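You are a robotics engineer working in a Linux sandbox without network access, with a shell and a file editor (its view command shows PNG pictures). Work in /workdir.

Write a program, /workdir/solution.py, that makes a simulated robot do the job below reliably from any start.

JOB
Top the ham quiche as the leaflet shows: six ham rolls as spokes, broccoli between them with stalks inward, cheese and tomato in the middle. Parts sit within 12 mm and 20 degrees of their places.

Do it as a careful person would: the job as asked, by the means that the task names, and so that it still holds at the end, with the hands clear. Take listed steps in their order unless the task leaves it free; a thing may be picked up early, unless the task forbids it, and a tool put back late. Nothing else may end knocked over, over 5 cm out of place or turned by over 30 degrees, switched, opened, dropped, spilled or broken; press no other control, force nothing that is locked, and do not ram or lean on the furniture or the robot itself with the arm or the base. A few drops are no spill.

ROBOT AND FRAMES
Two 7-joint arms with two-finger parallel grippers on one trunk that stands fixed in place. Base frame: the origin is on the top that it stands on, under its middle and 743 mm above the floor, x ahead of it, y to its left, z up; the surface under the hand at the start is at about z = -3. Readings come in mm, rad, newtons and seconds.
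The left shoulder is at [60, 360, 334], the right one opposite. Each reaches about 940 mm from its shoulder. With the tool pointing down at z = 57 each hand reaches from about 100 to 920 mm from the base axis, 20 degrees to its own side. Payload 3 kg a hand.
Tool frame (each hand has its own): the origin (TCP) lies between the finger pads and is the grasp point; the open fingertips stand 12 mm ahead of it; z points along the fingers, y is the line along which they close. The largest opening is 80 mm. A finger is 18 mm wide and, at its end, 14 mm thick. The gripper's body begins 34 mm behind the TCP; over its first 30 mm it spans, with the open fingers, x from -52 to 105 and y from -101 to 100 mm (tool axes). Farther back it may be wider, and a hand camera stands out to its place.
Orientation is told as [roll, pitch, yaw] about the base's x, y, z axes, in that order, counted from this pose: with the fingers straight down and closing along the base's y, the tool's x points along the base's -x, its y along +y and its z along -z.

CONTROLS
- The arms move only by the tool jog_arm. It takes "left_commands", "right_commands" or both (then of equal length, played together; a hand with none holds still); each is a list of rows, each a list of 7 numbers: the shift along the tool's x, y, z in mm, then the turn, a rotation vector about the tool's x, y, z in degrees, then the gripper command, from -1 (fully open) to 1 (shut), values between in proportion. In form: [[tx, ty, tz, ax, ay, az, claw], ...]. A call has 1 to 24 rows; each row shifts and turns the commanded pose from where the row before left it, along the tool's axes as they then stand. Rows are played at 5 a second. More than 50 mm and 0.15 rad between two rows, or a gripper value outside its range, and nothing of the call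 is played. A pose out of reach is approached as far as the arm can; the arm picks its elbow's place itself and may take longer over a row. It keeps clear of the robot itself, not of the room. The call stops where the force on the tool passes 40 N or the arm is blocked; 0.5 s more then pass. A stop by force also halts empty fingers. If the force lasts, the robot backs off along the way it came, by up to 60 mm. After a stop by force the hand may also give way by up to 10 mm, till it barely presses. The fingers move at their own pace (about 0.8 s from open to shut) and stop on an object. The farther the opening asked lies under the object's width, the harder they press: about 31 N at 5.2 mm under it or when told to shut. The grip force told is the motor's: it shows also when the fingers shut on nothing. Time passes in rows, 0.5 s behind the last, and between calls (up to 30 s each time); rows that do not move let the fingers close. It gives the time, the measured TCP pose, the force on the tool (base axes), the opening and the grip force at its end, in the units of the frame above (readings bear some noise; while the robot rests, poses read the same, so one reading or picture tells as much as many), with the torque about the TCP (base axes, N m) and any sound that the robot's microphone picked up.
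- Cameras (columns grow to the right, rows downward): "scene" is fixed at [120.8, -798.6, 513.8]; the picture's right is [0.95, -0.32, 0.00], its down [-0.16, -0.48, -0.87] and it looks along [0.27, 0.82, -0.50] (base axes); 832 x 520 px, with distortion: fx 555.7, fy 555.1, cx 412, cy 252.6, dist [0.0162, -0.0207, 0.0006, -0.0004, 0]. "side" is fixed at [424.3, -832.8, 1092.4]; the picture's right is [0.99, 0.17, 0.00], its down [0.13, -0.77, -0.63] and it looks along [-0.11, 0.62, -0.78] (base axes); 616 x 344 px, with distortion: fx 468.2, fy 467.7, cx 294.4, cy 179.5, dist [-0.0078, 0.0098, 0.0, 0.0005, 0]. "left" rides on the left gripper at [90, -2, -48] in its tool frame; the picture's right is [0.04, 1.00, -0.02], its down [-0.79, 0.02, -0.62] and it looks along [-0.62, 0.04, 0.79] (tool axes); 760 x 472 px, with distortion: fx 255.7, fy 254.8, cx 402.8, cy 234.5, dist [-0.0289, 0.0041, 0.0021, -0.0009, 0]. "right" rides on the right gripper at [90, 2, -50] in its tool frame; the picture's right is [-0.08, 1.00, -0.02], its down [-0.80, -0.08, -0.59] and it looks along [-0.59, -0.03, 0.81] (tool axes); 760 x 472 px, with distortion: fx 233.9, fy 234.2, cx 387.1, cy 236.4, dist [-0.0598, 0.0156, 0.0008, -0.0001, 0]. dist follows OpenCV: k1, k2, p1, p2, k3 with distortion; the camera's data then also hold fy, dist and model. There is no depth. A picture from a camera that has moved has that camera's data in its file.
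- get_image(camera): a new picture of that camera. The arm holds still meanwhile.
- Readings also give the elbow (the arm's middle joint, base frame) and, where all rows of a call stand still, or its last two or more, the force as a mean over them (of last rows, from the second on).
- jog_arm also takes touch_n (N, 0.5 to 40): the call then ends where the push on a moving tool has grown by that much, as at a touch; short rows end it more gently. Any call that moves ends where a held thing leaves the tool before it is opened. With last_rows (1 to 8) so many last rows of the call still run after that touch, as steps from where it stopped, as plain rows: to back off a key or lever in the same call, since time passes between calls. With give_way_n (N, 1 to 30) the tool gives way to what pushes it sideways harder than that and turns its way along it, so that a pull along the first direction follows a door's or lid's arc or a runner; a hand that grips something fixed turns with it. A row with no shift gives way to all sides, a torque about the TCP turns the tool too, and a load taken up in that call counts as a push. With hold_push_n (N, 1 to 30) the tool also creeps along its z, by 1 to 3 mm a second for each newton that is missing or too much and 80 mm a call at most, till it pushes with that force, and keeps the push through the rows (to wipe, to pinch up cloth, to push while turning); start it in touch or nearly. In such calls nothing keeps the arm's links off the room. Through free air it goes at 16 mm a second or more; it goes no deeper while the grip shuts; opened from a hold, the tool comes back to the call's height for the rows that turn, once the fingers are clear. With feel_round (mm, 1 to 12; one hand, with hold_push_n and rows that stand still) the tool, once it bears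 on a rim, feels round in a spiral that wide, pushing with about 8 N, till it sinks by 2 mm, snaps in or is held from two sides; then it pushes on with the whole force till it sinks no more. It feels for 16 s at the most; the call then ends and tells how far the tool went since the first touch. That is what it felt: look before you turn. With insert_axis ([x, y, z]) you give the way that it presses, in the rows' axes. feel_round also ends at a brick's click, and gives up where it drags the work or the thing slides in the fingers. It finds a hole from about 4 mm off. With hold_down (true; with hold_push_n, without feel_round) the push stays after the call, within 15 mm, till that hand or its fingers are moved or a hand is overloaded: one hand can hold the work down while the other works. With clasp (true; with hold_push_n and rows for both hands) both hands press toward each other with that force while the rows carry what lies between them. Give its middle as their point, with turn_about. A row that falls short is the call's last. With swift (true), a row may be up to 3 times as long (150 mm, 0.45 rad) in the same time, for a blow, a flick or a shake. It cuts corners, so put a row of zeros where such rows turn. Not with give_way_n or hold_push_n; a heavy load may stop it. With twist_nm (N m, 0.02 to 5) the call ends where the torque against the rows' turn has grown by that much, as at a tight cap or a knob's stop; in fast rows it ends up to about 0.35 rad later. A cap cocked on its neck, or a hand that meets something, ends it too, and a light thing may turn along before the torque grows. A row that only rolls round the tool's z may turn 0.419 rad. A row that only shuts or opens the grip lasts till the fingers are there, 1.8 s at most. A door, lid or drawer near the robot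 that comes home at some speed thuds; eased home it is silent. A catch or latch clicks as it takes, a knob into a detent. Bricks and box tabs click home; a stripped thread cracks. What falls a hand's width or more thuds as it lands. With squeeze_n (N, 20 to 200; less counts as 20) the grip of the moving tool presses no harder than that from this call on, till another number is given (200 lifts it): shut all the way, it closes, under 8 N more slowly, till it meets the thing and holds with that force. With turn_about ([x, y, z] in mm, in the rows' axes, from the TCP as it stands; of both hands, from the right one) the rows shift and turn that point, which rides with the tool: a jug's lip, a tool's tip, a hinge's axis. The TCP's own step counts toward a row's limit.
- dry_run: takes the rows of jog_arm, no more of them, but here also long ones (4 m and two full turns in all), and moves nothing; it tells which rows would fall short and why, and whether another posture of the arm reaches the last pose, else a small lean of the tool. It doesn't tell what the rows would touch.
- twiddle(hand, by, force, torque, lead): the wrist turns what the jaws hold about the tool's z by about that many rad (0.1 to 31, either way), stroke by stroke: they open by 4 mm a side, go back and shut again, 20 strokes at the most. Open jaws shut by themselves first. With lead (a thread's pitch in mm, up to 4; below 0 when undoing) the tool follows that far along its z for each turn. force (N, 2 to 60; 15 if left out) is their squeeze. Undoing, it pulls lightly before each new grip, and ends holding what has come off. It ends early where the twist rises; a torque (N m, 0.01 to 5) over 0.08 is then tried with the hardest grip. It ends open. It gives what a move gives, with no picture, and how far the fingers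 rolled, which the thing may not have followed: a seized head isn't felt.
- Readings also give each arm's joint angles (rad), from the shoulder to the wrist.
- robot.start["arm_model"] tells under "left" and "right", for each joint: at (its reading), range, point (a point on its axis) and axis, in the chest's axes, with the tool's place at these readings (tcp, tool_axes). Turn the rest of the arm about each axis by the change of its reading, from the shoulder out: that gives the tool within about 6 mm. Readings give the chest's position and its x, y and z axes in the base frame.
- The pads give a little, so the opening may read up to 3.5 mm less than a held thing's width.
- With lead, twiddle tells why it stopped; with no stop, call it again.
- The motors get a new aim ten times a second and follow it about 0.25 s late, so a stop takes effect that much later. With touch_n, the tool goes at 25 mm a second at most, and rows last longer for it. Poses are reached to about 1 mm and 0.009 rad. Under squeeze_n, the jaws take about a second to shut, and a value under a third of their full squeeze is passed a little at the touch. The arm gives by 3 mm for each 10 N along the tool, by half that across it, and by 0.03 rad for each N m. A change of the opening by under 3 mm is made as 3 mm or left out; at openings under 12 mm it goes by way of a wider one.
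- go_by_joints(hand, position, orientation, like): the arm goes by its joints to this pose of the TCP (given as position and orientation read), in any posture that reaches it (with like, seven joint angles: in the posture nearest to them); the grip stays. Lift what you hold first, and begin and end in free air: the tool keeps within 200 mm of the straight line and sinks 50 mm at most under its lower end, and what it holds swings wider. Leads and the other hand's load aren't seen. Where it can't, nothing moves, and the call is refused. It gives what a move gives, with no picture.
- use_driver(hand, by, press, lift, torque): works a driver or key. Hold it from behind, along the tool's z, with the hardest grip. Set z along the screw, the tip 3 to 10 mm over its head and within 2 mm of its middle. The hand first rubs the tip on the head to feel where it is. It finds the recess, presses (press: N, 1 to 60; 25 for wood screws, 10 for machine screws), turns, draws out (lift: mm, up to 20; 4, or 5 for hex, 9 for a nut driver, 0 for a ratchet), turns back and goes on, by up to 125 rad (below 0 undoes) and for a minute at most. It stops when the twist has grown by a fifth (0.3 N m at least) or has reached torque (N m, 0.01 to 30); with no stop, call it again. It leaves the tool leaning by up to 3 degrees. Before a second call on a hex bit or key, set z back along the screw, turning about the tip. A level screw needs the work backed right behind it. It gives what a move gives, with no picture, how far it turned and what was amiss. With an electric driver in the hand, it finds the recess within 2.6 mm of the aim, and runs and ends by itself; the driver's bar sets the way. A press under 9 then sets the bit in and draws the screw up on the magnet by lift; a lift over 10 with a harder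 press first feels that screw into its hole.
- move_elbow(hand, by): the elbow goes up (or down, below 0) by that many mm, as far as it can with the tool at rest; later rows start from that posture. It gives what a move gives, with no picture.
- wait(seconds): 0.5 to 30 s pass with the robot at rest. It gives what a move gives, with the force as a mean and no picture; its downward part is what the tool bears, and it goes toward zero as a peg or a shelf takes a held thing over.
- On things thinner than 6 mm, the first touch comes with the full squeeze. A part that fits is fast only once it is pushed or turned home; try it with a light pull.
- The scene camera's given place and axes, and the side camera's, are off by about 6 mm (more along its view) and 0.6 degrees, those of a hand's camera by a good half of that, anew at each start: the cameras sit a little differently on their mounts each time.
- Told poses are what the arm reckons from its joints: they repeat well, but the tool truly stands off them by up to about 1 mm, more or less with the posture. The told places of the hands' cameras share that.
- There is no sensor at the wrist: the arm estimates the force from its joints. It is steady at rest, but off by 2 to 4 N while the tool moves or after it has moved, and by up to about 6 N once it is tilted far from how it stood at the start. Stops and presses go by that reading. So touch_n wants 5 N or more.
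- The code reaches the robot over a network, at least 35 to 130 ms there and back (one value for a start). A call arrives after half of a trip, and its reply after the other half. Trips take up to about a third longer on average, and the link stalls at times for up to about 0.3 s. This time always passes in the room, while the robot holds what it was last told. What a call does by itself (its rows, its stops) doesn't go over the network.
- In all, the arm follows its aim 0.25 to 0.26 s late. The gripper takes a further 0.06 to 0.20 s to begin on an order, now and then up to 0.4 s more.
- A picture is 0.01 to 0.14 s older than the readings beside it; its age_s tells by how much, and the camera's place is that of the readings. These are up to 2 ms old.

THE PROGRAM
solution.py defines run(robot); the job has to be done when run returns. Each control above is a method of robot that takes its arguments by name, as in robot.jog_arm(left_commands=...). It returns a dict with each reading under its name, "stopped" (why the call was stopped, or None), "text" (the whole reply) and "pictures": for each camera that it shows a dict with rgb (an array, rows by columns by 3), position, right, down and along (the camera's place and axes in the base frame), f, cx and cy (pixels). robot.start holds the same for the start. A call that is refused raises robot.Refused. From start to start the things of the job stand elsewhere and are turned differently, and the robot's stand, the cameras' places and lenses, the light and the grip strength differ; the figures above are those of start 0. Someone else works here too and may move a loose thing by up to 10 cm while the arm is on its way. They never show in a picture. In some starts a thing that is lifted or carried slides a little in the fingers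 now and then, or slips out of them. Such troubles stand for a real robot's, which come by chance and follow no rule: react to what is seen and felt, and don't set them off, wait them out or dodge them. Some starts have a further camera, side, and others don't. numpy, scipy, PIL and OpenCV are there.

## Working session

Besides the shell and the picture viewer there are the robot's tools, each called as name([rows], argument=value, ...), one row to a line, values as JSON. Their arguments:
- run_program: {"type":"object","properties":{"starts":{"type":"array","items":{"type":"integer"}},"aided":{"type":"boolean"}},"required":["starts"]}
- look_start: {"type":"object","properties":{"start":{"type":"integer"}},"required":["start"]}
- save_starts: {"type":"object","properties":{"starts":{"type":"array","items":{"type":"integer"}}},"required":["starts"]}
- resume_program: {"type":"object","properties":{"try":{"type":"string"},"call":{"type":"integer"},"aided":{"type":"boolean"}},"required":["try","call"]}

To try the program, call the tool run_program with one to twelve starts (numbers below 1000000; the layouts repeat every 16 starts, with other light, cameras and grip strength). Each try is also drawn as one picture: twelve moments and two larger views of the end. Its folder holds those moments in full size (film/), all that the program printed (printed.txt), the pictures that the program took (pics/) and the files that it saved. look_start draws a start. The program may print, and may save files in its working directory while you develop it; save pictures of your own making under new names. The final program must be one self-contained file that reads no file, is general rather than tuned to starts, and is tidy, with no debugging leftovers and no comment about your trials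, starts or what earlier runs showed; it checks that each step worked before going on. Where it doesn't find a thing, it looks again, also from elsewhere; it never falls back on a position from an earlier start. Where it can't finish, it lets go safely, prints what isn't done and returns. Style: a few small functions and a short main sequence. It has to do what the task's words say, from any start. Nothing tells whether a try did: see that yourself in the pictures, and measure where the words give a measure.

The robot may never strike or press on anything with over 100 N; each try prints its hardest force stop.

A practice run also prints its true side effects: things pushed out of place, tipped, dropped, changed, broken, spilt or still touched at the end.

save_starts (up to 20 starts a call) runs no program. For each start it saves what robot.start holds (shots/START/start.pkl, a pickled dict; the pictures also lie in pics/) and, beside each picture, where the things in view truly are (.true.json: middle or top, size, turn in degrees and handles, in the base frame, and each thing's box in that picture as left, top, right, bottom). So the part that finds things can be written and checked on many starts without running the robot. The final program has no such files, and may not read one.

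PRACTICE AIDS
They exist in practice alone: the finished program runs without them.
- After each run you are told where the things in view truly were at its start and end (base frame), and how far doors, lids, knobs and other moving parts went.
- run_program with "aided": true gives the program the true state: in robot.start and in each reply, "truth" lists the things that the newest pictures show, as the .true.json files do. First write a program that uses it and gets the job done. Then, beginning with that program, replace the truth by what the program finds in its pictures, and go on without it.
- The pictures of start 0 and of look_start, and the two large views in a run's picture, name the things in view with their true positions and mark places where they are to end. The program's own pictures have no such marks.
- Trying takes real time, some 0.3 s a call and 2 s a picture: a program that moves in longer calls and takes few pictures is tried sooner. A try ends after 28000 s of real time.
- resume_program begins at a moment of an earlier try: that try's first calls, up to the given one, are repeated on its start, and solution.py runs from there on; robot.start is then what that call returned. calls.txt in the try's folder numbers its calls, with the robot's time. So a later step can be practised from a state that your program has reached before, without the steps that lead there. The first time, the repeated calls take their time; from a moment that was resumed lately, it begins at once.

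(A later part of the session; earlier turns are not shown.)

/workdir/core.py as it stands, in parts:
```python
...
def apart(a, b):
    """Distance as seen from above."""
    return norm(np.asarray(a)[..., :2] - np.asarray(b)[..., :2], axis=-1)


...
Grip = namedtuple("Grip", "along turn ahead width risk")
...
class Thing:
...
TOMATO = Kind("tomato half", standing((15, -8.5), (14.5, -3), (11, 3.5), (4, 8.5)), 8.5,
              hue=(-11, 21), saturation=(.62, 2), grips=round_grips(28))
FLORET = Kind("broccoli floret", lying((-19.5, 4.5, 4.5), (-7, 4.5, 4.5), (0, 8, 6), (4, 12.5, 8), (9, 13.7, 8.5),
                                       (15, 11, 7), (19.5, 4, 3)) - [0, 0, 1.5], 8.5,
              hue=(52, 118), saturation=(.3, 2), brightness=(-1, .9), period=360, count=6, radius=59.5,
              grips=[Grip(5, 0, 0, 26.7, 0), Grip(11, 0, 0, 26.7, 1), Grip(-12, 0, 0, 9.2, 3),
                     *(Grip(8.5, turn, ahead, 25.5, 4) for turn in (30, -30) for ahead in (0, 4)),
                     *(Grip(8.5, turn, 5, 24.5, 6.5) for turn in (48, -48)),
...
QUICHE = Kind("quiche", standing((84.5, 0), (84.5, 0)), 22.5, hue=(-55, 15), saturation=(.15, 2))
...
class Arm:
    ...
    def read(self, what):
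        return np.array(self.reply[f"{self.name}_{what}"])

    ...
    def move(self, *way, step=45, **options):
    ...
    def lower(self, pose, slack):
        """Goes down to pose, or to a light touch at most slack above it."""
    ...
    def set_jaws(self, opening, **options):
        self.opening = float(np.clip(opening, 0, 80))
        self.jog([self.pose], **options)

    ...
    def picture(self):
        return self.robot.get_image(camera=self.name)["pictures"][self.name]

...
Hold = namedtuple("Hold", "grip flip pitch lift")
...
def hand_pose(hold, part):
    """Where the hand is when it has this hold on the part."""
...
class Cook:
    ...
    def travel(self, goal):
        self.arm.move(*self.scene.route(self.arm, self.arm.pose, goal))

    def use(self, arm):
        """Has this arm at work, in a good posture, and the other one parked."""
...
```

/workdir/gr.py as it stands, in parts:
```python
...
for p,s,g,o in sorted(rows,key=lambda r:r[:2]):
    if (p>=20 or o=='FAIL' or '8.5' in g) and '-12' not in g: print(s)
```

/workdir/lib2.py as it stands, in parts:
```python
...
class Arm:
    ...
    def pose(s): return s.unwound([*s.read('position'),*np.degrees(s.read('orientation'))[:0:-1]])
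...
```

```bash
cd /workdir
sed -i "s/if (p>=20 or/if (p>=20 or sys.argv[1]!='b' or/" gr.py; python gr.py t 019 021 024 2>&1 | cut -c1-200 | tail -50; grep -A9 "MOVE.*(8.5" runs/024_start{0,6,15,14}/log.txt | grep "MOVE.*(8.5\|laid" | sed -E 's/\([0-9.]*\)//g; s/runs.024_//; s/.log.txt//; s/\.0\b//g; s/, /,/g' | cut -c1-150
```

```text
024:8 778 (0,30,0)(180,0,2.5) turn 89 xyz 0.1 -0.0 6.7 26.6 9.6
021:11 1398 (0,60,0)(0,10,2.5) turn 0 xyz 0.6 -0.4 8.3 26.9 8.5
024:15 466 (0,0,0)(0,10,2.5) turn 57 xyz -0.2 0.4 7.6 27.3 8.8
024:27 697 (0,60,0)(0,10,2.5) turn 0 xyz 1.1 -0.5 9.2 27.0 8.2
021:11 1346 (0,0,0)(180,-15,2.5) turn -60 xyz 2.0 0.7 7.9 26.9 9.1
021:2 1007 (0,15,0)(180,-15,2.5) turn -60 xyz 2.3 -0.1 8.8 27.0 9.1
021:2 1156 (0,0,0)(180,-15,2.5) turn -74 xyz 0.2 0.1 7.8 26.8 8.0
021:3 1309 (0,45,0)(180,-15,2.5) turn 29 xyz 3.2 -2.1 9.3 27.4 7.3
024:10 545 (0,30,0)(180,-15,2.5) turn -71 xyz 1.6 -0.6 8.3 None
021:11 1296 (0,75,0)(0,20,2.5) turn 15 xyz -0.3 0.5 10.5 27.2 8.7
021:9 1016 (0,60,0)(0,30,2.5) turn 53 xyz -2.2 0.4 11.0 26.6 10.4
021:9 860 (0,75,0)(0,30,2.5) turn 69 xyz -3.2 0.2 10.8 26.6 13.5
021:9 914 (0,165,0)(180,30,2.5) turn -21 xyz -0.8 1.0 12.0 26.4 12.6
021:1 1112 (0,90,0)(0,40,2.5) turn -25 xyz -2.4 0.5 10.4 26.8 7.2
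021:12 662 (0,15,0)(0,40,2.5) turn -36 xyz -2.5 0.1 9.2 27.4 9.1
021:2 1517 (0,165,0)(180,40,2.5) turn -90 xyz -3.0 0.1 10.5 27.2 9.2
021:9 1068 (0,150,0)(180,40,2.5) turn -37 xyz -3.6 -0.7 11.7 26.6 14.7
021:9 966 (0,90,0)(0,40,2.5) turn 83 xyz -3.7 0.4 10.7 26.6 14.2
024:10 704 (0,0,0)(0,40,2.5) turn 79 xyz -3.9 -2.5 10.2 22.4 8.9
024:6 431 (0,0,0)(0,40,2.5) turn 22 xyz -2.1 -0.4 11.0 26.6 13.9
021:9 1120 (0,105,0)(0,48,2.5) turn -82 xyz -4.7 1.0 11.2 26.6 11.1
024:0 768 (0,135,0)(180,48,2.5) turn 73 xyz -2.9 0.5 9.5 26.7 10.2
024:14 528 (0,15,0)(0,48,5) turn -34 xyz -5.1 -1.1 12.5 26.4 7.2
start0:  359 MOVE call 230 left b[255.6,341.9,9.8]97 (8.5,30,4) (180,40,2.5) room 6.9 -> [290,96,49,330,40] room 3.1
start0-  390 laid [318.9,37.8] c0:0.2,0.7,0 b300:4.4,0,-1 b60:3.8,-0.3,1 b240:3.2,0.9,0 b120:0.8,1.4,-2
start0:  796 MOVE call 515 left b[310.3,183.1,5.8]323 (8.5,-48,5) (0,0,5) room 4.6 -> [403,-352,26,252,0] room 30
start0-  874 laid [319.2,37.7] c0:0.3,0.4,0 b300:4.6,-0.3,-2 b60:3.6,-0.1,0 b180:4.2,0,-0 b240:3.6,0.8,1 b120:0.9,1.4,-2
start6:  434 MOVE call 251 left b[201.7,445.1,0.1]123 (8.5,-30,4) (0,48,2.5) room 25.4 -> [348,335,14,270,48] room 6.7
start6-  503 laid [334.5,27] c0:0.7,-1.1,0 b180:4.3,0.7,-1 b300:3.9,0.2,-1 b240:3,0.9,-0 b60:4.5,1.1,2 b120:3.1,0.1,1
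start6:  511 MOVE call 302 left b[207.4,437.6,0.1]178 (8.5,30,4) (180,40,2.5) room 4.4 -> [399,23,43,210,40] room 3
start6-  551 laid [334.6,26.8] c0:0.7,-1,0 b300:3.8,0.2,-1 b180:4.2,0.9,-1 b0:4.9,2.7,5 b240:3.2,0.9,-0 b120:2.9,-0.3,0 b60:4.3,1,3
start6-  551 laid [334.7,26.8] c0:0.7,-1,0 b300:3.8,0.2,-1 b180:4.2,0.8,-1 b0:4.9,2.7,5 b240:3.2,0.8,-0 b120:2.9,-0.3,0 b60:4.3,1.1,3
start15:  274 MOVE call 178 left b[272.6,403.5,11.3]297 (8.5,30,0) (0,30,2.5) room 3.6 -> [387,40,58,330,30] room 3.2
start15-  306 laid [348.9,103.7] c0:-0.4,-2.3,0 b240:5,0.2,-0 b300:-5.4,2.6,-19 b120:2.4,-0.5,5
start15-  338 laid [348.8,103.8] c0:-0.3,-2.3,0 b300:5.5,-0.4,-1 b240:5.1,0.3,-1 b120:2.1,-0.6,4
start14:  436 MOVE call 248 left b[315.8,240.2,3.1]161 (8.5,48,5) (180,20,5) room 2.3 -> [372,43,50,228,20] room 3.4
start14-  499 laid [306.1,48.5] c0:0.6,0.6,0 b60:3.5,1.2,1 b240:1.8,0.7,2 b180:4.3,-0.3,3 b300:3.5,0.5,-3 b120:3.2,-0.1,0
start14:  499 MOVE call 294 left b[316,240.4,3.1]161 (8.5,-30,0) (180,20,5) room 1.5 -> [376,49,50,150,20] room 3.6
start14-  541 laid [305.7,48.5] c0:0.6,0.6,0 b240:1.5,0.8,2 b60:3.5,1.3,2 b300:3.8,0.7,-2 b180:4.3,-0.4,2 b0:4.6,-5.7,15 b120:3.3,-0.2,-1
```

```bash
cd /workdir && cat > tt2.py <<'EOF'


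def run(robot):
    rng=np.random.default_rng(1)
    cook=Cook(robot); cook.scene.dishes[QUICHE]=Thing(QUICHE,np.array([320,-100,19.])); f=open('t.txt','w')
    for arm in cook.arms: arm.move([*arm.pose[:2], 400, 0, 0])
    for arm in cook.arms: arm.move(arm.ready, arm.parked)
    def truth(a,name,near,kind):
        T=[t for t in robot.get_image(camera=a.name)['truth'] if name in t['name']]
        t=min(T,key=lambda t:apart(t['centre'],near)); return Thing(kind,np.array(t['centre']),t['yaw'] if kind is FLORET else 0)
    def jaws(a,w,**k):
        s=''
        try: a.set_jaws(w,**k)
        except Trouble: s='!'
        return '%.1f/%.0f%s'%(a.read('grip_width'),a.read('grip_force'),s)
    def px(a):
        p=a.picture()['rgb'][300:,290:490].astype(float)
        m=(p[...,0]>2.1*p[...,1])&(p[...,0]>60)
        n,l,s,c=cv2.connectedComponentsWithStats(m.astype(np.uint8)); return s[1+s[1:,4].argmax(),2]
    a=cook.arms[1]; cook.use(a); a.opening=40; cook.travel(np.array([212,-394,20,0,40.]))
    p=truth(a,'tomato',(210,-394),TOMATO); z=p.at[2]
    a.lower(hand_pose(Hold(Grip(0,0,-2,0,0),0,40,2.5),p),30); print('first',jaws(a,24),file=f)
    a.move(a.pose+[0,0,70,0,0]); g=np.array([480,-215,z+10,0,40.]); a.move([300,-300,120,0,10],[*g[:2],120,0,10],g+[0,0,30,0,-15]); a.move(g+[0,0,2,0,-15],step=5); jaws(a,45); a.move(g+[0,0,50,0,-40])
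    for asked in (24,24.8,23.2,22.4,21.4):
        print('\n',asked,end=' ',file=f)
        for i in range(7):
            p=truth(a,'tomato',g,TOMATO); h=Hold(Grip(0,rng.uniform(-10,150),0,0,0),0,rng.choice([0,0,-15,10]),2.5)
            a.opening=rng.uniform(35,42); q=hand_pose(h,p); a.move(q+[0,0,40,0,0],q+[0,0,15,0,0]); a.move(q,step=5)
            b=px(a); o=a.opening; r=jaws(a,asked); jaws(a,o); c=px(a); print('%d:%s(%d%+d)'%(h.pitch,r,b,c-b),end=' ',file=f,flush=True)
            a.move(q+[0,0,40,0,0])
    a=cook.arms[0]; cook.use(a); a.opening=22; cook.travel(np.array([314,136,20,-56,0.]))
    for asked in (5,4):
        print('\nstalk',asked,end=' ',file=f)
        for i in range(8):
            p=truth(a,'broc',(314,136),FLORET); h=Hold(Grip(rng.uniform(-14,-11),0,0,0,0),180,rng.choice([0,0,20,30]),2.5)
            a.opening=rng.uniform(16,22); q=hand_pose(h,p); a.move(q+[0,0,30,0,0],q+[0,0,15,0,0]); a.move(q,step=5)
            o=a.opening; r=jaws(a,asked); jaws(a,o); print('%d:%s'%(h.pitch,r),end=' ',file=f,flush=True)
            a.move(q+[0,0,30,0,0])
EOF
cat core.py tt2.py > solution.py
```

```text
(no output)
```

run_program(starts=[10,26,42,58,74], aided=true)

```text
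start 10: the program crashed; ended at 38 s after 17 calls; force stops 1, the hardest at 121 N; side effects: quiche leaflet is still touched; picture: runs/034_start10/film.png
truly, at the start (base frame, mm): ham quiche middle [320.0, -100.0, 20.0], turned -59.0 degrees; broccoli floret middle [217.0, 241.0, 9.0], turned 71.0 degrees; broccoli floret middle [202.0, 172.0, 9.0], turned -20.0 degrees; broccoli floret middle [218.0, 110.0, 9.0], turned -66.0 degrees; broccoli floret middle [301.0, 246.0, 9.0], turned 111.0 degrees; broccoli floret middle [279.0, 50.0, 5.0], turned -53.0 degrees; broccoli floret middle [314.0, 136.0, 9.0], turned 124.0 degrees; ham roll middle [309.0, -292.0, 14.0], turned 168.0 degrees; ham roll middle [321.0, -356.0, 14.0], turned 120.0 degrees; ham roll middle [325.0, -422.0, 14.0], turned 2.0 degrees; ham roll middle [413.0, -317.0, 14.0], turned 0.0 degrees; ham roll middle [408.0, -363.0, 14.0], turned -27.0 degrees; ham roll middle [402.0, -427.0, 14.0], turned 20.0 degrees; goat cheese round middle [407.0, -513.0, 13.0], turned 32.0 degrees; cherry tomato half middle [210.0, -394.0, 5.0], turned -79.0 degrees; quiche leaflet middle [577.0, -85.0, 129.0], turned -77.0 degrees
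truly, at the end (base frame, mm): ham quiche middle [320.0, -100.0, 20.0], turned -59.0 degrees; broccoli floret middle [217.0, 241.0, 9.0], turned 71.0 degrees; broccoli floret middle [202.0, 172.0, 9.0], turned -20.0 degrees; broccoli floret middle [218.0, 110.0, 9.0], turned -66.0 degrees; broccoli floret middle [301.0, 246.0, 9.0], turned 111.0 degrees; broccoli floret middle [279.0, 50.0, 5.0], turned -53.0 degrees; broccoli floret middle [314.0, 136.0, 9.0], turned 124.0 degrees; ham roll middle [309.0, -292.0, 14.0], turned 168.0 degrees; ham roll middle [321.0, -356.0, 14.0], turned 120.0 degrees; ham roll middle [325.0, -422.0, 14.0], turned 2.0 degrees; ham roll middle [413.0, -317.0, 14.0], turned 0.0 degrees; ham roll middle [408.0, -363.0, 14.0], turned -27.0 degrees; ham roll middle [402.0, -427.0, 14.0], turned 20.0 degrees; goat cheese round middle [407.0, -513.0, 13.0], turned 32.0 degrees; cherry tomato half middle [483.0, -215.0, 5.0], turned -79.0 degrees; quiche leaflet middle [595.0, -79.0, 129.0], turned -75.0 degrees
Traceback (most recent call last):
  File "solution.py", line 910, in run
    a.opening=rng.uniform(35,42); q=hand_pose(h,p); a.move(q+[0,0,40,0,0],q+[0,0,15,0,0]); a.move(q,step=5)
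                                                    ~~~~~~^^^^^^^^^^^^^^^^^^^^^^^^^^^^^^^
  File "solution.py", line 364, in move
    self.jog(poses[first:first + 24], **options)
    ~~~~~~~~^^^^^^^^^^^^^^^^^^^^^^^^^^^^^^^^^^^^
  File "solution.py", line 354, in jog
    raise Trouble((self.reply["stopped"] or f"the {self.name} arm fell short").split(";")[0])
<run_path>.Trouble: stopped in row 12 (right hand): the force on the tool passed its limit at 121 N (the readings are from after the stop)

start 26: the program crashed; ended at 38 s after 17 calls; force stops 1, the hardest at 40 N; side effects: none; picture: runs/034_start26/film.png
truly, at the start (base frame, mm): ham quiche middle [320.0, -100.0, 20.0], turned -59.0 degrees; broccoli floret middle [217.0, 241.0, 9.0], turned 71.0 degrees; broccoli floret middle [202.0, 172.0, 9.0], turned -20.0 degrees; broccoli floret middle [218.0, 110.0, 9.0], turned -66.0 degrees; broccoli floret middle [301.0, 246.0, 9.0], turned 111.0 degrees; broccoli floret middle [279.0, 50.0, 5.0], turned -53.0 degrees; broccoli floret middle [314.0, 136.0, 9.0], turned 124.0 degrees; ham roll middle [309.0, -292.0, 14.0], turned 168.0 degrees; ham roll middle [321.0, -356.0, 14.0], turned 120.0 degrees; ham roll middle [325.0, -422.0, 14.0], turned 2.0 degrees; ham roll middle [413.0, -317.0, 14.0], turned 0.0 degrees; ham roll middle [408.0, -363.0, 14.0], turned -27.0 degrees; ham roll middle [402.0, -427.0, 14.0], turned 20.0 degrees; goat cheese round middle [407.0, -513.0, 13.0], turned 32.0 degrees; cherry tomato half middle [210.0, -394.0, 5.0], turned -79.0 degrees; quiche leaflet middle [577.0, -85.0, 129.0], turned -77.0 degrees
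truly, at the end (base frame, mm): ham quiche middle [320.0, -100.0, 20.0], turned -59.0 degrees; broccoli floret middle [217.0, 241.0, 9.0], turned 71.0 degrees; broccoli floret middle [202.0, 172.0, 9.0], turned -20.0 degrees; broccoli floret middle [218.0, 110.0, 9.0], turned -66.0 degrees; broccoli floret middle [301.0, 246.0, 9.0], turned 111.0 degrees; broccoli floret middle [279.0, 50.0, 5.0], turned -53.0 degrees; broccoli floret middle [314.0, 136.0, 9.0], turned 124.0 degrees; ham roll middle [309.0, -292.0, 14.0], turned 168.0 degrees; ham roll middle [321.0, -356.0, 14.0], turned 120.0 degrees; ham roll middle [325.0, -422.0, 14.0], turned 2.0 degrees; ham roll middle [413.0, -317.0, 14.0], turned 0.0 degrees; ham roll middle [408.0, -363.0, 14.0], turned -27.0 degrees; ham roll middle [402.0, -427.0, 14.0], turned 20.0 degrees; goat cheese round middle [407.0, -513.0, 13.0], turned 32.0 degrees; cherry tomato half middle [484.0, -215.0, 5.0], turned -79.0 degrees; quiche leaflet middle [595.0, -80.0, 129.0], turned -75.0 degrees
Traceback (most recent call last):
  File "solution.py", line 910, in run
    a.opening=rng.uniform(35,42); q=hand_pose(h,p); a.move(q+[0,0,40,0,0],q+[0,0,15,0,0]); a.move(q,step=5)
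                                                    ~~~~~~^^^^^^^^^^^^^^^^^^^^^^^^^^^^^^^
  File "solution.py", line 364, in move
    self.jog(poses[first:first + 24], **options)
    ~~~~~~~~^^^^^^^^^^^^^^^^^^^^^^^^^^^^^^^^^^^^
  File "solution.py", line 354, in jog
    raise Trouble((self.reply["stopped"] or f"the {self.name} arm fell short").split(";")[0])
<run_path>.Trouble: stopped in row 12 (right hand): the force on the tool passed its limit at 40 N (the readings are from after the stop)

start 42: the program crashed; ended at 40 s after 17 calls; force stops 1, the hardest at 81 N; side effects: quiche leaflet is still touched; picture: runs/034_start42/film.png
truly, at the start (base frame, mm): ham quiche middle [320.0, -100.0, 20.0], turned -59.0 degrees; broccoli floret middle [217.0, 241.0, 9.0], turned 71.0 degrees; broccoli floret middle [202.0, 172.0, 9.0], turned -20.0 degrees; broccoli floret middle [218.0, 110.0, 9.0], turned -66.0 degrees; broccoli floret middle [301.0, 246.0, 9.0], turned 111.0 degrees; broccoli floret middle [279.0, 50.0, 5.0], turned -53.0 degrees; broccoli floret middle [314.0, 136.0, 9.0], turned 124.0 degrees; ham roll middle [309.0, -292.0, 14.0], turned 168.0 degrees; ham roll middle [321.0, -356.0, 14.0], turned 120.0 degrees; ham roll middle [325.0, -422.0, 14.0], turned 2.0 degrees; ham roll middle [413.0, -317.0, 14.0], turned 0.0 degrees; ham roll middle [408.0, -363.0, 14.0], turned -27.0 degrees; ham roll middle [402.0, -427.0, 14.0], turned 20.0 degrees; goat cheese round middle [407.0, -513.0, 13.0], turned 32.0 degrees; cherry tomato half middle [210.0, -394.0, 5.0], turned -79.0 degrees; quiche leaflet middle [577.0, -85.0, 129.0], turned -77.0 degrees
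truly, at the end (base frame, mm): ham quiche middle [320.0, -100.0, 20.0], turned -59.0 degrees; broccoli floret middle [217.0, 241.0, 9.0], turned 71.0 degrees; broccoli floret middle [202.0, 172.0, 9.0], turned -20.0 degrees; broccoli floret middle [218.0, 110.0, 9.0], turned -66.0 degrees; broccoli floret middle [301.0, 246.0, 9.0], turned 111.0 degrees; broccoli floret middle [314.0, 136.0, 9.0], turned 124.0 degrees; ham roll middle [309.0, -292.0, 14.0], turned 168.0 degrees; ham roll middle [321.0, -356.0, 14.0], turned 120.0 degrees; ham roll middle [325.0, -422.0, 14.0], turned 2.0 degrees; ham roll middle [413.0, -317.0, 14.0], turned 0.0 degrees; ham roll middle [408.0, -363.0, 14.0], turned -27.0 degrees; ham roll middle [402.0, -427.0, 14.0], turned 20.0 degrees; goat cheese round middle [407.0, -513.0, 13.0], turned 32.0 degrees; cherry tomato half middle [484.0, -216.0, 5.0], turned -79.0 degrees; quiche leaflet middle [596.0, -79.0, 129.0], turned -75.0 degrees; ham board middle [358.0, -400.0, 2.0], turned -89.0 degrees
Traceback (most recent call last):
  File "solution.py", line 910, in run
    a.opening=rng.uniform(35,42); q=hand_pose(h,p); a.move(q+[0,0,40,0,0],q+[0,0,15,0,0]); a.move(q,step=5)
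                                                    ~~~~~~^^^^^^^^^^^^^^^^^^^^^^^^^^^^^^^
  File "solution.py", line 364, in move
    self.jog(poses[first:first + 24], **options)
    ~~~~~~~~^^^^^^^^^^^^^^^^^^^^^^^^^^^^^^^^^^^^
  File "solution.py", line 354, in jog
    raise Trouble((self.reply["stopped"] or f"the {self.name} arm fell short").split(";")[0])
<run_path>.Trouble: stopped in row 12 (right hand): the force on the tool passed its limit at 81 N (the readings are from after the stop)

start 58: the program crashed; ended at 39 s after 17 calls; force stops 1, the hardest at 40 N; side effects: none; picture: runs/034_start58/film.png
truly, at the start (base frame, mm): ham quiche middle [320.0, -100.0, 20.0], turned -59.0 degrees; broccoli floret middle [217.0, 241.0, 9.0], turned 71.0 degrees; broccoli floret middle [202.0, 172.0, 9.0], turned -20.0 degrees; broccoli floret middle [218.0, 110.0, 9.0], turned -66.0 degrees; broccoli floret middle [301.0, 246.0, 9.0], turned 111.0 degrees; broccoli floret middle [279.0, 50.0, 5.0], turned -53.0 degrees; broccoli floret middle [314.0, 136.0, 9.0], turned 124.0 degrees; ham roll middle [309.0, -292.0, 14.0], turned 168.0 degrees; ham roll middle [321.0, -356.0, 14.0], turned 120.0 degrees; ham roll middle [325.0, -422.0, 14.0], turned 2.0 degrees; ham roll middle [413.0, -317.0, 14.0], turned 0.0 degrees; ham roll middle [408.0, -363.0, 14.0], turned -27.0 degrees; ham roll middle [402.0, -427.0, 14.0], turned 20.0 degrees; goat cheese round middle [407.0, -513.0, 13.0], turned 32.0 degrees; cherry tomato half middle [210.0, -394.0, 5.0], turned -79.0 degrees; quiche leaflet middle [577.0, -85.0, 129.0], turned -77.0 degrees
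truly, at the end (base frame, mm): ham quiche middle [320.0, -100.0, 20.0], turned -59.0 degrees; broccoli floret middle [217.0, 241.0, 9.0], turned 71.0 degrees; broccoli floret middle [202.0, 172.0, 9.0], turned -20.0 degrees; broccoli floret middle [218.0, 110.0, 9.0], turned -66.0 degrees; broccoli floret middle [301.0, 246.0, 9.0], turned 111.0 degrees; broccoli floret middle [279.0, 50.0, 5.0], turned -53.0 degrees; broccoli floret middle [314.0, 136.0, 9.0], turned 124.0 degrees; ham roll middle [309.0, -292.0, 14.0], turned 168.0 degrees; ham roll middle [321.0, -356.0, 14.0], turned 120.0 degrees; ham roll middle [325.0, -422.0, 14.0], turned 2.0 degrees; ham roll middle [413.0, -317.0, 14.0], turned 0.0 degrees; ham roll middle [408.0, -363.0, 14.0], turned -27.0 degrees; ham roll middle [402.0, -427.0, 14.0], turned 20.0 degrees; goat cheese round middle [407.0, -513.0, 13.0], turned 32.0 degrees; cherry tomato half middle [484.0, -214.0, 5.0], turned -79.0 degrees; quiche leaflet middle [594.0, -79.0, 129.0], turned -75.0 degrees
Traceback (most recent call last):
  File "solution.py", line 910, in run
    a.opening=rng.uniform(35,42); q=hand_pose(h,p); a.move(q+[0,0,40,0,0],q+[0,0,15,0,0]); a.move(q,step=5)
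                                                    ~~~~~~^^^^^^^^^^^^^^^^^^^^^^^^^^^^^^^
  File "solution.py", line 364, in move
    self.jog(poses[first:first + 24], **options)
    ~~~~~~~~^^^^^^^^^^^^^^^^^^^^^^^^^^^^^^^^^^^^
  File "solution.py", line 354, in jog
    raise Trouble((self.reply["stopped"] or f"the {self.name} arm fell short").split(";")[0])
<run_path>.Trouble: stopped in row 12 (right hand): the force on the tool passed its limit at 40 N (the readings are from after the stop)

start 74: the program crashed; ended at 40 s after 17 calls; force stops 1, the hardest at 40 N; side effects: none; picture: runs/034_start74/film.png
truly, at the start (base frame, mm): ham quiche middle [320.0, -100.0, 20.0], turned -59.0 degrees; broccoli floret middle [217.0, 241.0, 9.0], turned 71.0 degrees; broccoli floret middle [202.0, 172.0, 9.0], turned -20.0 degrees; broccoli floret middle [218.0, 110.0, 9.0], turned -66.0 degrees; broccoli floret middle [301.0, 246.0, 9.0], turned 111.0 degrees; broccoli floret middle [314.0, 136.0, 9.0], turned 124.0 degrees; ham roll middle [309.0, -292.0, 14.0], turned 168.0 degrees; ham roll middle [321.0, -356.0, 14.0], turned 120.0 degrees; ham roll middle [325.0, -422.0, 14.0], turned 2.0 degrees; ham roll middle [413.0, -317.0, 14.0], turned 0.0 degrees; ham roll middle [408.0, -363.0, 14.0], turned -27.0 degrees; ham roll middle [402.0, -427.0, 14.0], turned 20.0 degrees; goat cheese round middle [407.0, -513.0, 13.0], turned 32.0 degrees; cherry tomato half middle [210.0, -394.0, 5.0], turned -79.0 degrees; quiche leaflet middle [577.0, -85.0, 129.0], turned -77.0 degrees; ham board middle [358.0, -400.0, 2.0], turned -89.0 degrees
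truly, at the end (base frame, mm): ham quiche middle [320.0, -100.0, 20.0], turned -59.0 degrees; broccoli floret middle [217.0, 241.0, 9.0], turned 71.0 degrees; broccoli floret middle [202.0, 172.0, 9.0], turned -20.0 degrees; broccoli floret middle [218.0, 110.0, 9.0], turned -66.0 degrees; broccoli floret middle [301.0, 246.0, 9.0], turned 111.0 degrees; broccoli floret middle [314.0, 136.0, 9.0], turned 124.0 degrees; ham roll middle [309.0, -292.0, 14.0], turned 168.0 degrees; ham roll middle [321.0, -356.0, 14.0], turned 120.0 degrees; ham roll middle [325.0, -422.0, 14.0], turned 2.0 degrees; ham roll middle [413.0, -317.0, 14.0], turned 0.0 degrees; ham roll middle [408.0, -363.0, 14.0], turned -27.0 degrees; ham roll middle [402.0, -427.0, 14.0], turned 20.0 degrees; goat cheese round middle [407.0, -513.0, 13.0], turned 32.0 degrees; cherry tomato half middle [480.0, -215.0, 5.0], turned -78.0 degrees; quiche leaflet middle [593.0, -80.0, 129.0], turned -75.0 degrees; ham board middle [358.0, -400.0, 2.0], turned -89.0 degrees
Traceback (most recent call last):
  File "solution.py", line 910, in run
    a.opening=rng.uniform(35,42); q=hand_pose(h,p); a.move(q+[0,0,40,0,0],q+[0,0,15,0,0]); a.move(q,step=5)
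                                                    ~~~~~~^^^^^^^^^^^^^^^^^^^^^^^^^^^^^^^
  File "solution.py", line 364, in move
    self.jog(poses[first:first + 24], **options)
    ~~~~~~~~^^^^^^^^^^^^^^^^^^^^^^^^^^^^^^^^^^^^
  File "solution.py", line 354, in jog
    raise Trouble((self.reply["stopped"] or f"the {self.name} arm fell short").split(";")[0])
<run_path>.Trouble: stopped in row 12 (right hand): the force on the tool passed its limit at 40 N (the readings are from after the stop)
```

```bash
cd /workdir && for d in runs/034*; do echo; echo == $d; cat $d/t.txt; done
```

```text
== runs/034_start10
first 25.3/14

 24 
== runs/034_start26
first 26.9/10

 24 
== runs/034_start42
first 25.9/12

 24 
== runs/034_start58
first 26.4/11

 24 
== runs/034_start74
first 27.2/8

 24 
```

```bash
cd /workdir && wc -l core.py && sed -n 1,330p core.py
```

```text
882 core.py
"""Tops the ham quiche in the leaflet's order: cheese, florets, ham rolls, tomato.

Lengths are mm and angles degrees, in the base frame. A hand's pose is
[x, y, z, yaw, pitch], where pitch leans the hand about its closing line.
"""
from collections import namedtuple
from dataclasses import dataclass, replace
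from itertools import combinations, product

import cv2
import numpy as np
from numpy.linalg import norm
from scipy import ndimage
from scipy.optimize import least_squares
from scipy.spatial import cKDTree
from scipy.spatial.transform import Rotation


class Trouble(Exception):
    """A step did not go as planned."""


# ---------------------------------------------------------------- geometry

def wrap(angle, period=360):
    return (angle + period / 2) % period - period / 2


def turned(points, yaw):
    cos, sin = np.cos(np.radians(yaw)), np.sin(np.radians(yaw))
    return np.asarray(points, float) @ [[cos, sin, 0], [-sin, cos, 0], [0, 0, 1]]


def apart(a, b):
    """Distance as seen from above."""
    return norm(np.asarray(a)[..., :2] - np.asarray(b)[..., :2], axis=-1)


def bearing(start, goal):
    return np.degrees(np.arctan2(goal[1] - start[1], goal[0] - start[0]))


def grid(middle, count, step):
    """A level square of points, count steps to each side of middle."""
    x, y = np.mgrid[-count:count + 1, -count:count + 1] * step
    return np.dstack([x, y, 0 * x]) + np.asarray(middle, float)


def axes(pose):
    return Rotation.from_euler("yz", [pose[4], pose[3]], degrees=True).as_matrix() * [-1, 1, -1]


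def standing(*rings):
    """A body round the z axis, from (radius, z)."""
    a = np.linspace(0, 2 * np.pi, 64, endpoint=False)
    return np.array([np.c_[r * np.cos(a), r * np.sin(a), z + 0 * a] for r, z in rings])


def lying(*rings):
    """A body round the x axis, from (x, half width, half height)."""
    a = np.linspace(0, 2 * np.pi, 24, endpoint=False)
    return np.array([np.c_[x + 0 * a, w * np.cos(a), h * np.sin(a)] for x, w, h in rings])


# ---------------------------------------------------------------- the things

# A pinch `along` the part's axis from its middle; the hand is turned from that axis and moved `ahead` its own way.
Grip = namedtuple("Grip", "along turn ahead width risk")


@dataclass(eq=False, repr=False)
class Kind:
    name: str
    shape: np.ndarray       # rings of points round its middle
    level: float            # height of its middle over what it lies on
    hue: tuple = (-200, 200)
    saturation: tuple = (-1, 2)
    brightness: tuple = (-1, 2)
    smoothness: float = 0   # how much edges that cross its length count against a match
    least: float = .53      # the score that a match needs
    period: int = 1         # the turn after which it looks the same
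    grips: list = ()
    count: int = 1
    radius: float = 0       # of its places on the quiche
    azimuth: float = 0      # of the first of them


@dataclass(eq=False)
class Thing:
    kind: Kind
    at: np.ndarray
    yaw: float = 0
    score: float = 0

    def surface(self):
        rings = self.kind.shape
        return self.at + turned(np.linspace(rings[:-1], rings[1:], 30 // len(rings)), self.yaw).reshape(-1, 3)

    def near(self, other, distance, angle):
        return apart(self.at, other.at) < distance and abs(wrap(self.yaw - other.yaw, self.kind.period)) < angle


def of(kind, things):
    return [thing for thing in things if thing.kind is kind]


def round_grips(width):
    return [Grip(0, turn, ahead, width, abs(ahead) / 3) for ahead in (0, -5, 5) for turn in range(0, 180, 15)]


CHEESE = Kind("cheese round", standing((21, -5.5), (21, 5.5)), 6.5,
              saturation=(-1, .3), brightness=(.35, 2), least=.57, grips=round_grips(42.2))
TOMATO = Kind("tomato half", standing((15, -8.5), (14.5, -3), (11, 3.5), (4, 8.5)), 8.5,
              hue=(-11, 21), saturation=(.62, 2), grips=round_grips(28))
FLORET = Kind("broccoli floret", lying((-19.5, 4.5, 4.5), (-7, 4.5, 4.5), (0, 8, 6), (4, 12.5, 8), (9, 13.7, 8.5),
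                                       (15, 11, 7), (19.5, 4, 3)) - [0, 0, 1.5], 8.5,
              hue=(52, 118), saturation=(.3, 2), brightness=(-1, .9), period=360, count=6, radius=59.5,
              grips=[Grip(5, 0, 0, 26.7, 0), Grip(11, 0, 0, 26.7, 1), Grip(-12, 0, 0, 9.2, 3),
                     *(Grip(8.5, turn, ahead, 25.5, 4) for turn in (30, -30) for ahead in (0, 4)),
                     *(Grip(8.5, turn, 5, 24.5, 6.5) for turn in (48, -48)),
                     Grip(0, 90, 0, 38.5, 3),
                     *(Grip(0, turn, ahead, 38, 5) for turn in (90, 76, 104) for ahead in (5, -5))])
HAM = Kind("ham roll", lying((-26, 8.7, 8), (26, 8.7, 8)), 8,
           hue=(-37, 27), saturation=(.03, .65), smoothness=.7, least=.58, period=180, count=6, radius=54, azimuth=30,
           grips=[Grip(along, 0, 0, 18.5, abs(along) / 5) for along in (0, 7, -7, 14, -14)])
QUICHE = Kind("quiche", standing((84.5, 0), (84.5, 0)), 22.5, hue=(-55, 15), saturation=(.15, 2))
TIN_RIM = Kind("rim of the tin", standing((116, 0), (116, 0)), 41.5)
PLATE = Kind("plate", standing((135.5, 0), (135.5, 0)), 24, hue=(162, 212), saturation=(.35, 2), least=.38)
BOARD = Kind("board", np.array([[(130, 95, z), (-130, 95, z), (-130, -95, z), (130, -95, z)] for z in (-5, 5)]), 5,
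             hue=(93, 177), saturation=(.1, 2), least=.42, period=180)
ORDER = CHEESE, FLORET, HAM, TOMATO

FILLING = 26.5                                                      # its height over the table
PROFILES = {QUICHE: ([86, 88, 95, 98, 118], [FILLING, 28.5, 43.5, 47, 47]),  # radii, heights
            PLATE: ([95, 101, 112, 136], [4, 10, 25, 25])}
OUTSET = {FLORET: 3.5, HAM: 2}  # they go this much farther out, to leave room for the fingers and the cheese
SQUEEZE = 3.2                   # the jaws are asked to close this far under a soft part's width


# ---------------------------------------------------------------- seeing

CLEAR_ROWS = 300    # the fingers show in the rows below


def slopes(image):
    return cv2.Sobel(image, cv2.CV_32F, 1, 0, scale=1 / 8) + 1j * cv2.Sobel(image, cv2.CV_32F, 0, 1, scale=1 / 8)


def features(rgb, kind):
    """For each pixel its edge (direction as a doubled angle, and strength) and how well its colour suits kind."""
    rgb = cv2.GaussianBlur(rgb.astype(np.float32), (0, 0), .8)
    slope = slopes(np.log(rgb + 15))
    edge = (slope ** 2).sum(2) / ((abs(slope) ** 2).sum(2) + .004)
    hue, saturation, brightness = cv2.split(cv2.cvtColor(rgb / 255, cv2.COLOR_RGB2HSV))
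    margins = [(np.ptp(kind.hue) / 2 - abs(wrap(hue - np.mean(kind.hue)))) / 100,
               saturation - kind.saturation[0], kind.saturation[1] - saturation,
               brightness - kind.brightness[0], kind.brightness[1] - brightness]
    colour = np.clip(.5 + 10 * np.min(margins, 0), 0, 1)
    return np.dstack([edge.real, edge.imag, abs(edge), colour]).astype(np.float32)


def template(kind, yaw, slant, count, step):
    """Weights for features() that score 1 on a perfect outline of kind, seen at a slant."""
    rings = turned(kind.shape, yaw)
    rings = (rings[..., :2] - rings[..., 2:] * slant)[..., ::-1] / step + count
    rings = np.int32(np.round((3 * rings + 1) * 16))
    inside = np.zeros((6 * count + 3,) * 2, np.float32)
    for pair in zip(rings, rings[1:]):
        cv2.fillConvexPoly(inside, cv2.convexHull(np.vstack(pair)), 1, shift=4)
    inside = cv2.resize(inside, (2 * count + 1,) * 2, interpolation=cv2.INTER_AREA)
    outside = cv2.dilate(inside, np.ones((7, 7))) - inside
    edge = slopes(cv2.GaussianBlur(inside, (0, 0), .6)) ** 2
    core = cv2.erode(inside, np.ones((3, 3)))
    grain = kind.smoothness * core / core.sum()
    edge = edge / abs(edge).sum() + grain * np.exp(-2j * np.radians(yaw))
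    colour = inside / inside.sum() - .6 * outside / outside.sum()
    return np.dstack([edge.real, edge.imag, -grain, colour]).astype(np.float32) / 2


class View:
    """A picture of a hand camera, whose told place and axes are put right by `mount`."""

    def __init__(self, picture, mount):
        self.rgb, self.dist = picture["rgb"], np.array(picture["dist"], float)
        self.lens = np.array([[picture["f"], 0, picture["cx"]], [0, picture["fy"], picture["cy"]], [0, 0, 1]])
        told = np.array([picture["right"], picture["down"], picture["along"]]).T
        self.eye = picture["position"] + told @ mount[:3]
        self.axes = told @ Rotation.from_rotvec(mount[3:], degrees=True).as_matrix()

    def pixels(self, points):
        ray = (points - self.eye) @ self.axes
        flat = ray[..., :2] / np.maximum(ray[..., 2:], 1)
        r2 = np.minimum((flat ** 2).sum(-1, keepdims=True), 5)
        (k1, k2), skew = self.dist[:2], self.dist[[3, 2]]
        flat = flat * (1 + k1 * r2 + k2 * r2 ** 2 + 2 * flat @ skew[:, None]) + r2 * skew
        return np.float32(flat * self.lens.diagonal()[:2] + self.lens[:2, 2])

    def slant(self, point):
        return (self.eye - point)[:2] / (self.eye - point)[2]

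    def sees(self, point):
        column, row = self.pixels(point)
        return 25 < column < self.rgb.shape[1] - 25 and 15 < row < CLEAR_ROWS and norm(self.slant(point)) < 1.2

    def features(self, points, kind):
        return features(cv2.remap(self.rgb, self.pixels(points), None, cv2.INTER_LINEAR), kind)

    def matches(self, kind, middle, reach, step, least=-1):
        """What looks like kind within reach of middle and level with it, the best first."""
        size = int((norm(kind.shape, axis=2).max() + 6) / step) + 4
        points = grid(middle, reach // step + size, step)
        seen, points = self.features(points, kind), points[size:-size, size:-size]
        yaws = np.arange(0, kind.period, 4 if kind is BOARD else 6 * step)
        scores = np.array([cv2.matchTemplate(seen, template(kind, yaw, self.slant(middle), size, step), cv2.TM_CCORR)
                           for yaw in yaws])
        best, found = scores.max(0), []
        for i, j in np.argwhere((best == ndimage.maximum_filter(best, 30 // step)) & (best > least)):
            rows, columns = slice(max(i - 3, 0), i + 4), slice(max(j - 3, 0), j + 4)
            yaw = yaws[scores[:, i, j].argmax()]
            turns = wrap(yaws - yaw, kind.period)
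            weights = np.exp((scores[:, rows, columns] - best[i, j]) / .03) * (abs(turns) < 20)[:, None, None]
            weights = weights / weights.sum(dtype=float)
            found.append(Thing(kind, np.tensordot(weights.sum(0), points[rows, columns]),
                               yaw + weights.sum((1, 2)) @ turns, best[i, j]))
        return sorted(found, key=lambda thing: -thing.score)

    def refit(self, thing):
        return self.matches(thing.kind, thing.at, 18, 1)[0]


def distinct(things):
    """Of things that share a spot, the best."""
    kept = []
    for thing in sorted(things, key=lambda thing: -thing.score):
        if all(apart(thing.at, other.at) > 16 for other in kept):
            kept.append(thing)
    return kept


def triangulate(views, guess):
    """The guess, fitted in the views most nearly above it. It scores 0 unless two of them agree."""
    views = sorted((view for view in views if view.sees(guess.at)), key=lambda view: norm(view.slant(guess.at)))
    fits = sorted(((view, view.refit(guess)) for view in views[:4]), key=lambda pair: -pair[1].score)
    fits = [(view, fit) for view, fit in fits[:3] if fit.score > .85 * guess.kind.least]
    if len(fits) < 2:
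        return replace(guess, score=0)
    lines = np.vstack([np.c_[np.eye(2), -view.slant(fit.at)] for view, fit in fits] + [[0, 0, .05]])
    shifts = np.concatenate([(fit.at - guess.at)[:2] for _, fit in fits] + [[0]])
    shift = np.linalg.lstsq(lines, shifts, rcond=None)[0]
    agreed = abs(lines @ shift - shifts).max() < 4 and abs(shift[2]) < 15
    best, second = fits[0][1], fits[1][1]
    return replace(best, at=guess.at + shift, score=agreed * (best.score + second.score) / 2)


def shared_spots(pictures):
    """Rows of: the numbers of two pictures and, in each camera's axes, the ray to a spot that both show."""
    sift, found, rows = cv2.SIFT_create(2000, contrastThreshold=.015), [], []
    for view in (View(picture, np.zeros(6)) for picture in pictures):
        spots, looks = sift.detectAndCompute(view.rgb[:CLEAR_ROWS], None)
        flat = cv2.undistortPoints(cv2.KeyPoint_convert(spots) - .25, view.lens, view.dist)[:, 0]
        found.append((np.c_[flat, np.ones(len(flat))], looks))
    for (i, (rays_i, looks_i)), (j, (rays_j, looks_j)) in combinations(enumerate(found), 2):
        rows += [(i, j, *rays_i[a.queryIdx], *rays_j[a.trainIdx])
                 for a, b in cv2.BFMatcher().knnMatch(looks_i, looks_j, k=2) if a.distance < .7 * b.distance]
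    return np.array(rows)


def calibrate(pictures):
    """The camera mount that makes the rays to shared spots meet, and the points where they do."""
    def meet(mount):
        views = [View(picture, mount) for picture in pictures]
        eyes, turns = np.array([view.eye for view in views]), np.array([view.axes for view in views])
        i, j = spots[:, :2].astype(int).T
        a, b = np.einsum("nij,nj->ni", turns[i], spots[:, 2:5]), np.einsum("nij,nj->ni", turns[j], spots[:, 5:])
        across, way = np.cross(a, b), eyes[j] - eyes[i]
        points = eyes[i] + a * ((np.cross(way, b) * across).sum(1) / (across ** 2).sum(1))[:, None]
        depth = norm(points - eyes[i], axis=1) + norm(points - eyes[j], axis=1)
        return (way * across).sum(1) / norm(across, axis=1) * 500 / depth, points

    spots = shared_spots(pictures)
    miss, points = meet(np.zeros(6))
    spots = spots[(abs(miss) < 15) & (points[:, 2] > -60) & (points[:, 2] < 280)]
    mount = least_squares(lambda mount: np.r_[meet(mount)[0], mount / [3, 3, 3, .3, .3, .3]],
                          np.zeros(6), loss="soft_l1", f_scale=.3).x
    miss, points = meet(mount)
    return mount, points[abs(miss) < 1]


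# ---------------------------------------------------------------- the arms

FEET = {"left": (60, 360), "right": (60, -360)}
# The hand as boxes in tool axes, each reaching back from its z.
FINGER = (9.5, 14.5, 12.5), (11, 21, -8), (11, 28, -17)                # half width, thickness, z
BODY = ((-22, 22, 101, -34), (-33, 33, 104, -50), (-52, 0, 18, -45),   # x from, x to, half of y, z
        (0, 108, 22, -34), (-60, 60, 60, -110))


def room(pose, opening, points):
    """How far the nearest of the points is from the hand."""
    x, y, z = ((points - pose[:3]) @ axes(pose)).T
    out = abs(y) - opening / 2
    boxes = [(abs(x) - half, -out, out - thick, z - end) for half, thick, end in FINGER]
    boxes += [(low - x, x - high, abs(y) - half, z - end) for low, high, half, end in BODY]
    return np.max(boxes, axis=1).min(initial=30)


class Arm:
    def __init__(self, robot, name):
        self.robot, self.name, self.reply = robot, name, robot.start
        self.foot, self.side = FEET[name], np.sign(FEET[name][1])
        self.ready = np.array([350, 330 * self.side, 390, 0, 5.])
        self.parked = np.array([230, 650 * self.side, 400, 60 * self.side, 0.])
        self.home = np.array([330, -10 * self.side, 175, 0, 0.])    # here the upper arm stands upright
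        self.opening, self.mount = 80, np.zeros(6)
        self.failed = []    # the holds tried since one last worked
        self.adopt_reading()

    def read(self, what):
        return np.array(self.reply[f"{self.name}_{what}"])

    def adopt_reading(self):
        roll, pitch, yaw = self.read("orientation")
        self.pose = self.unwound([*self.read("position"), np.degrees(yaw), np.degrees(pitch)])
        self.axes = Rotation.from_euler("xyz", [roll, pitch, yaw]).as_matrix() * [-1, 1, -1]

    def twist(self, pose):
        """How far the wrist is turned from the middle of its range."""
        return wrap(pose[3] - bearing(self.foot, pose) + 45 * self.side)

    def unwound(self, pose):
```

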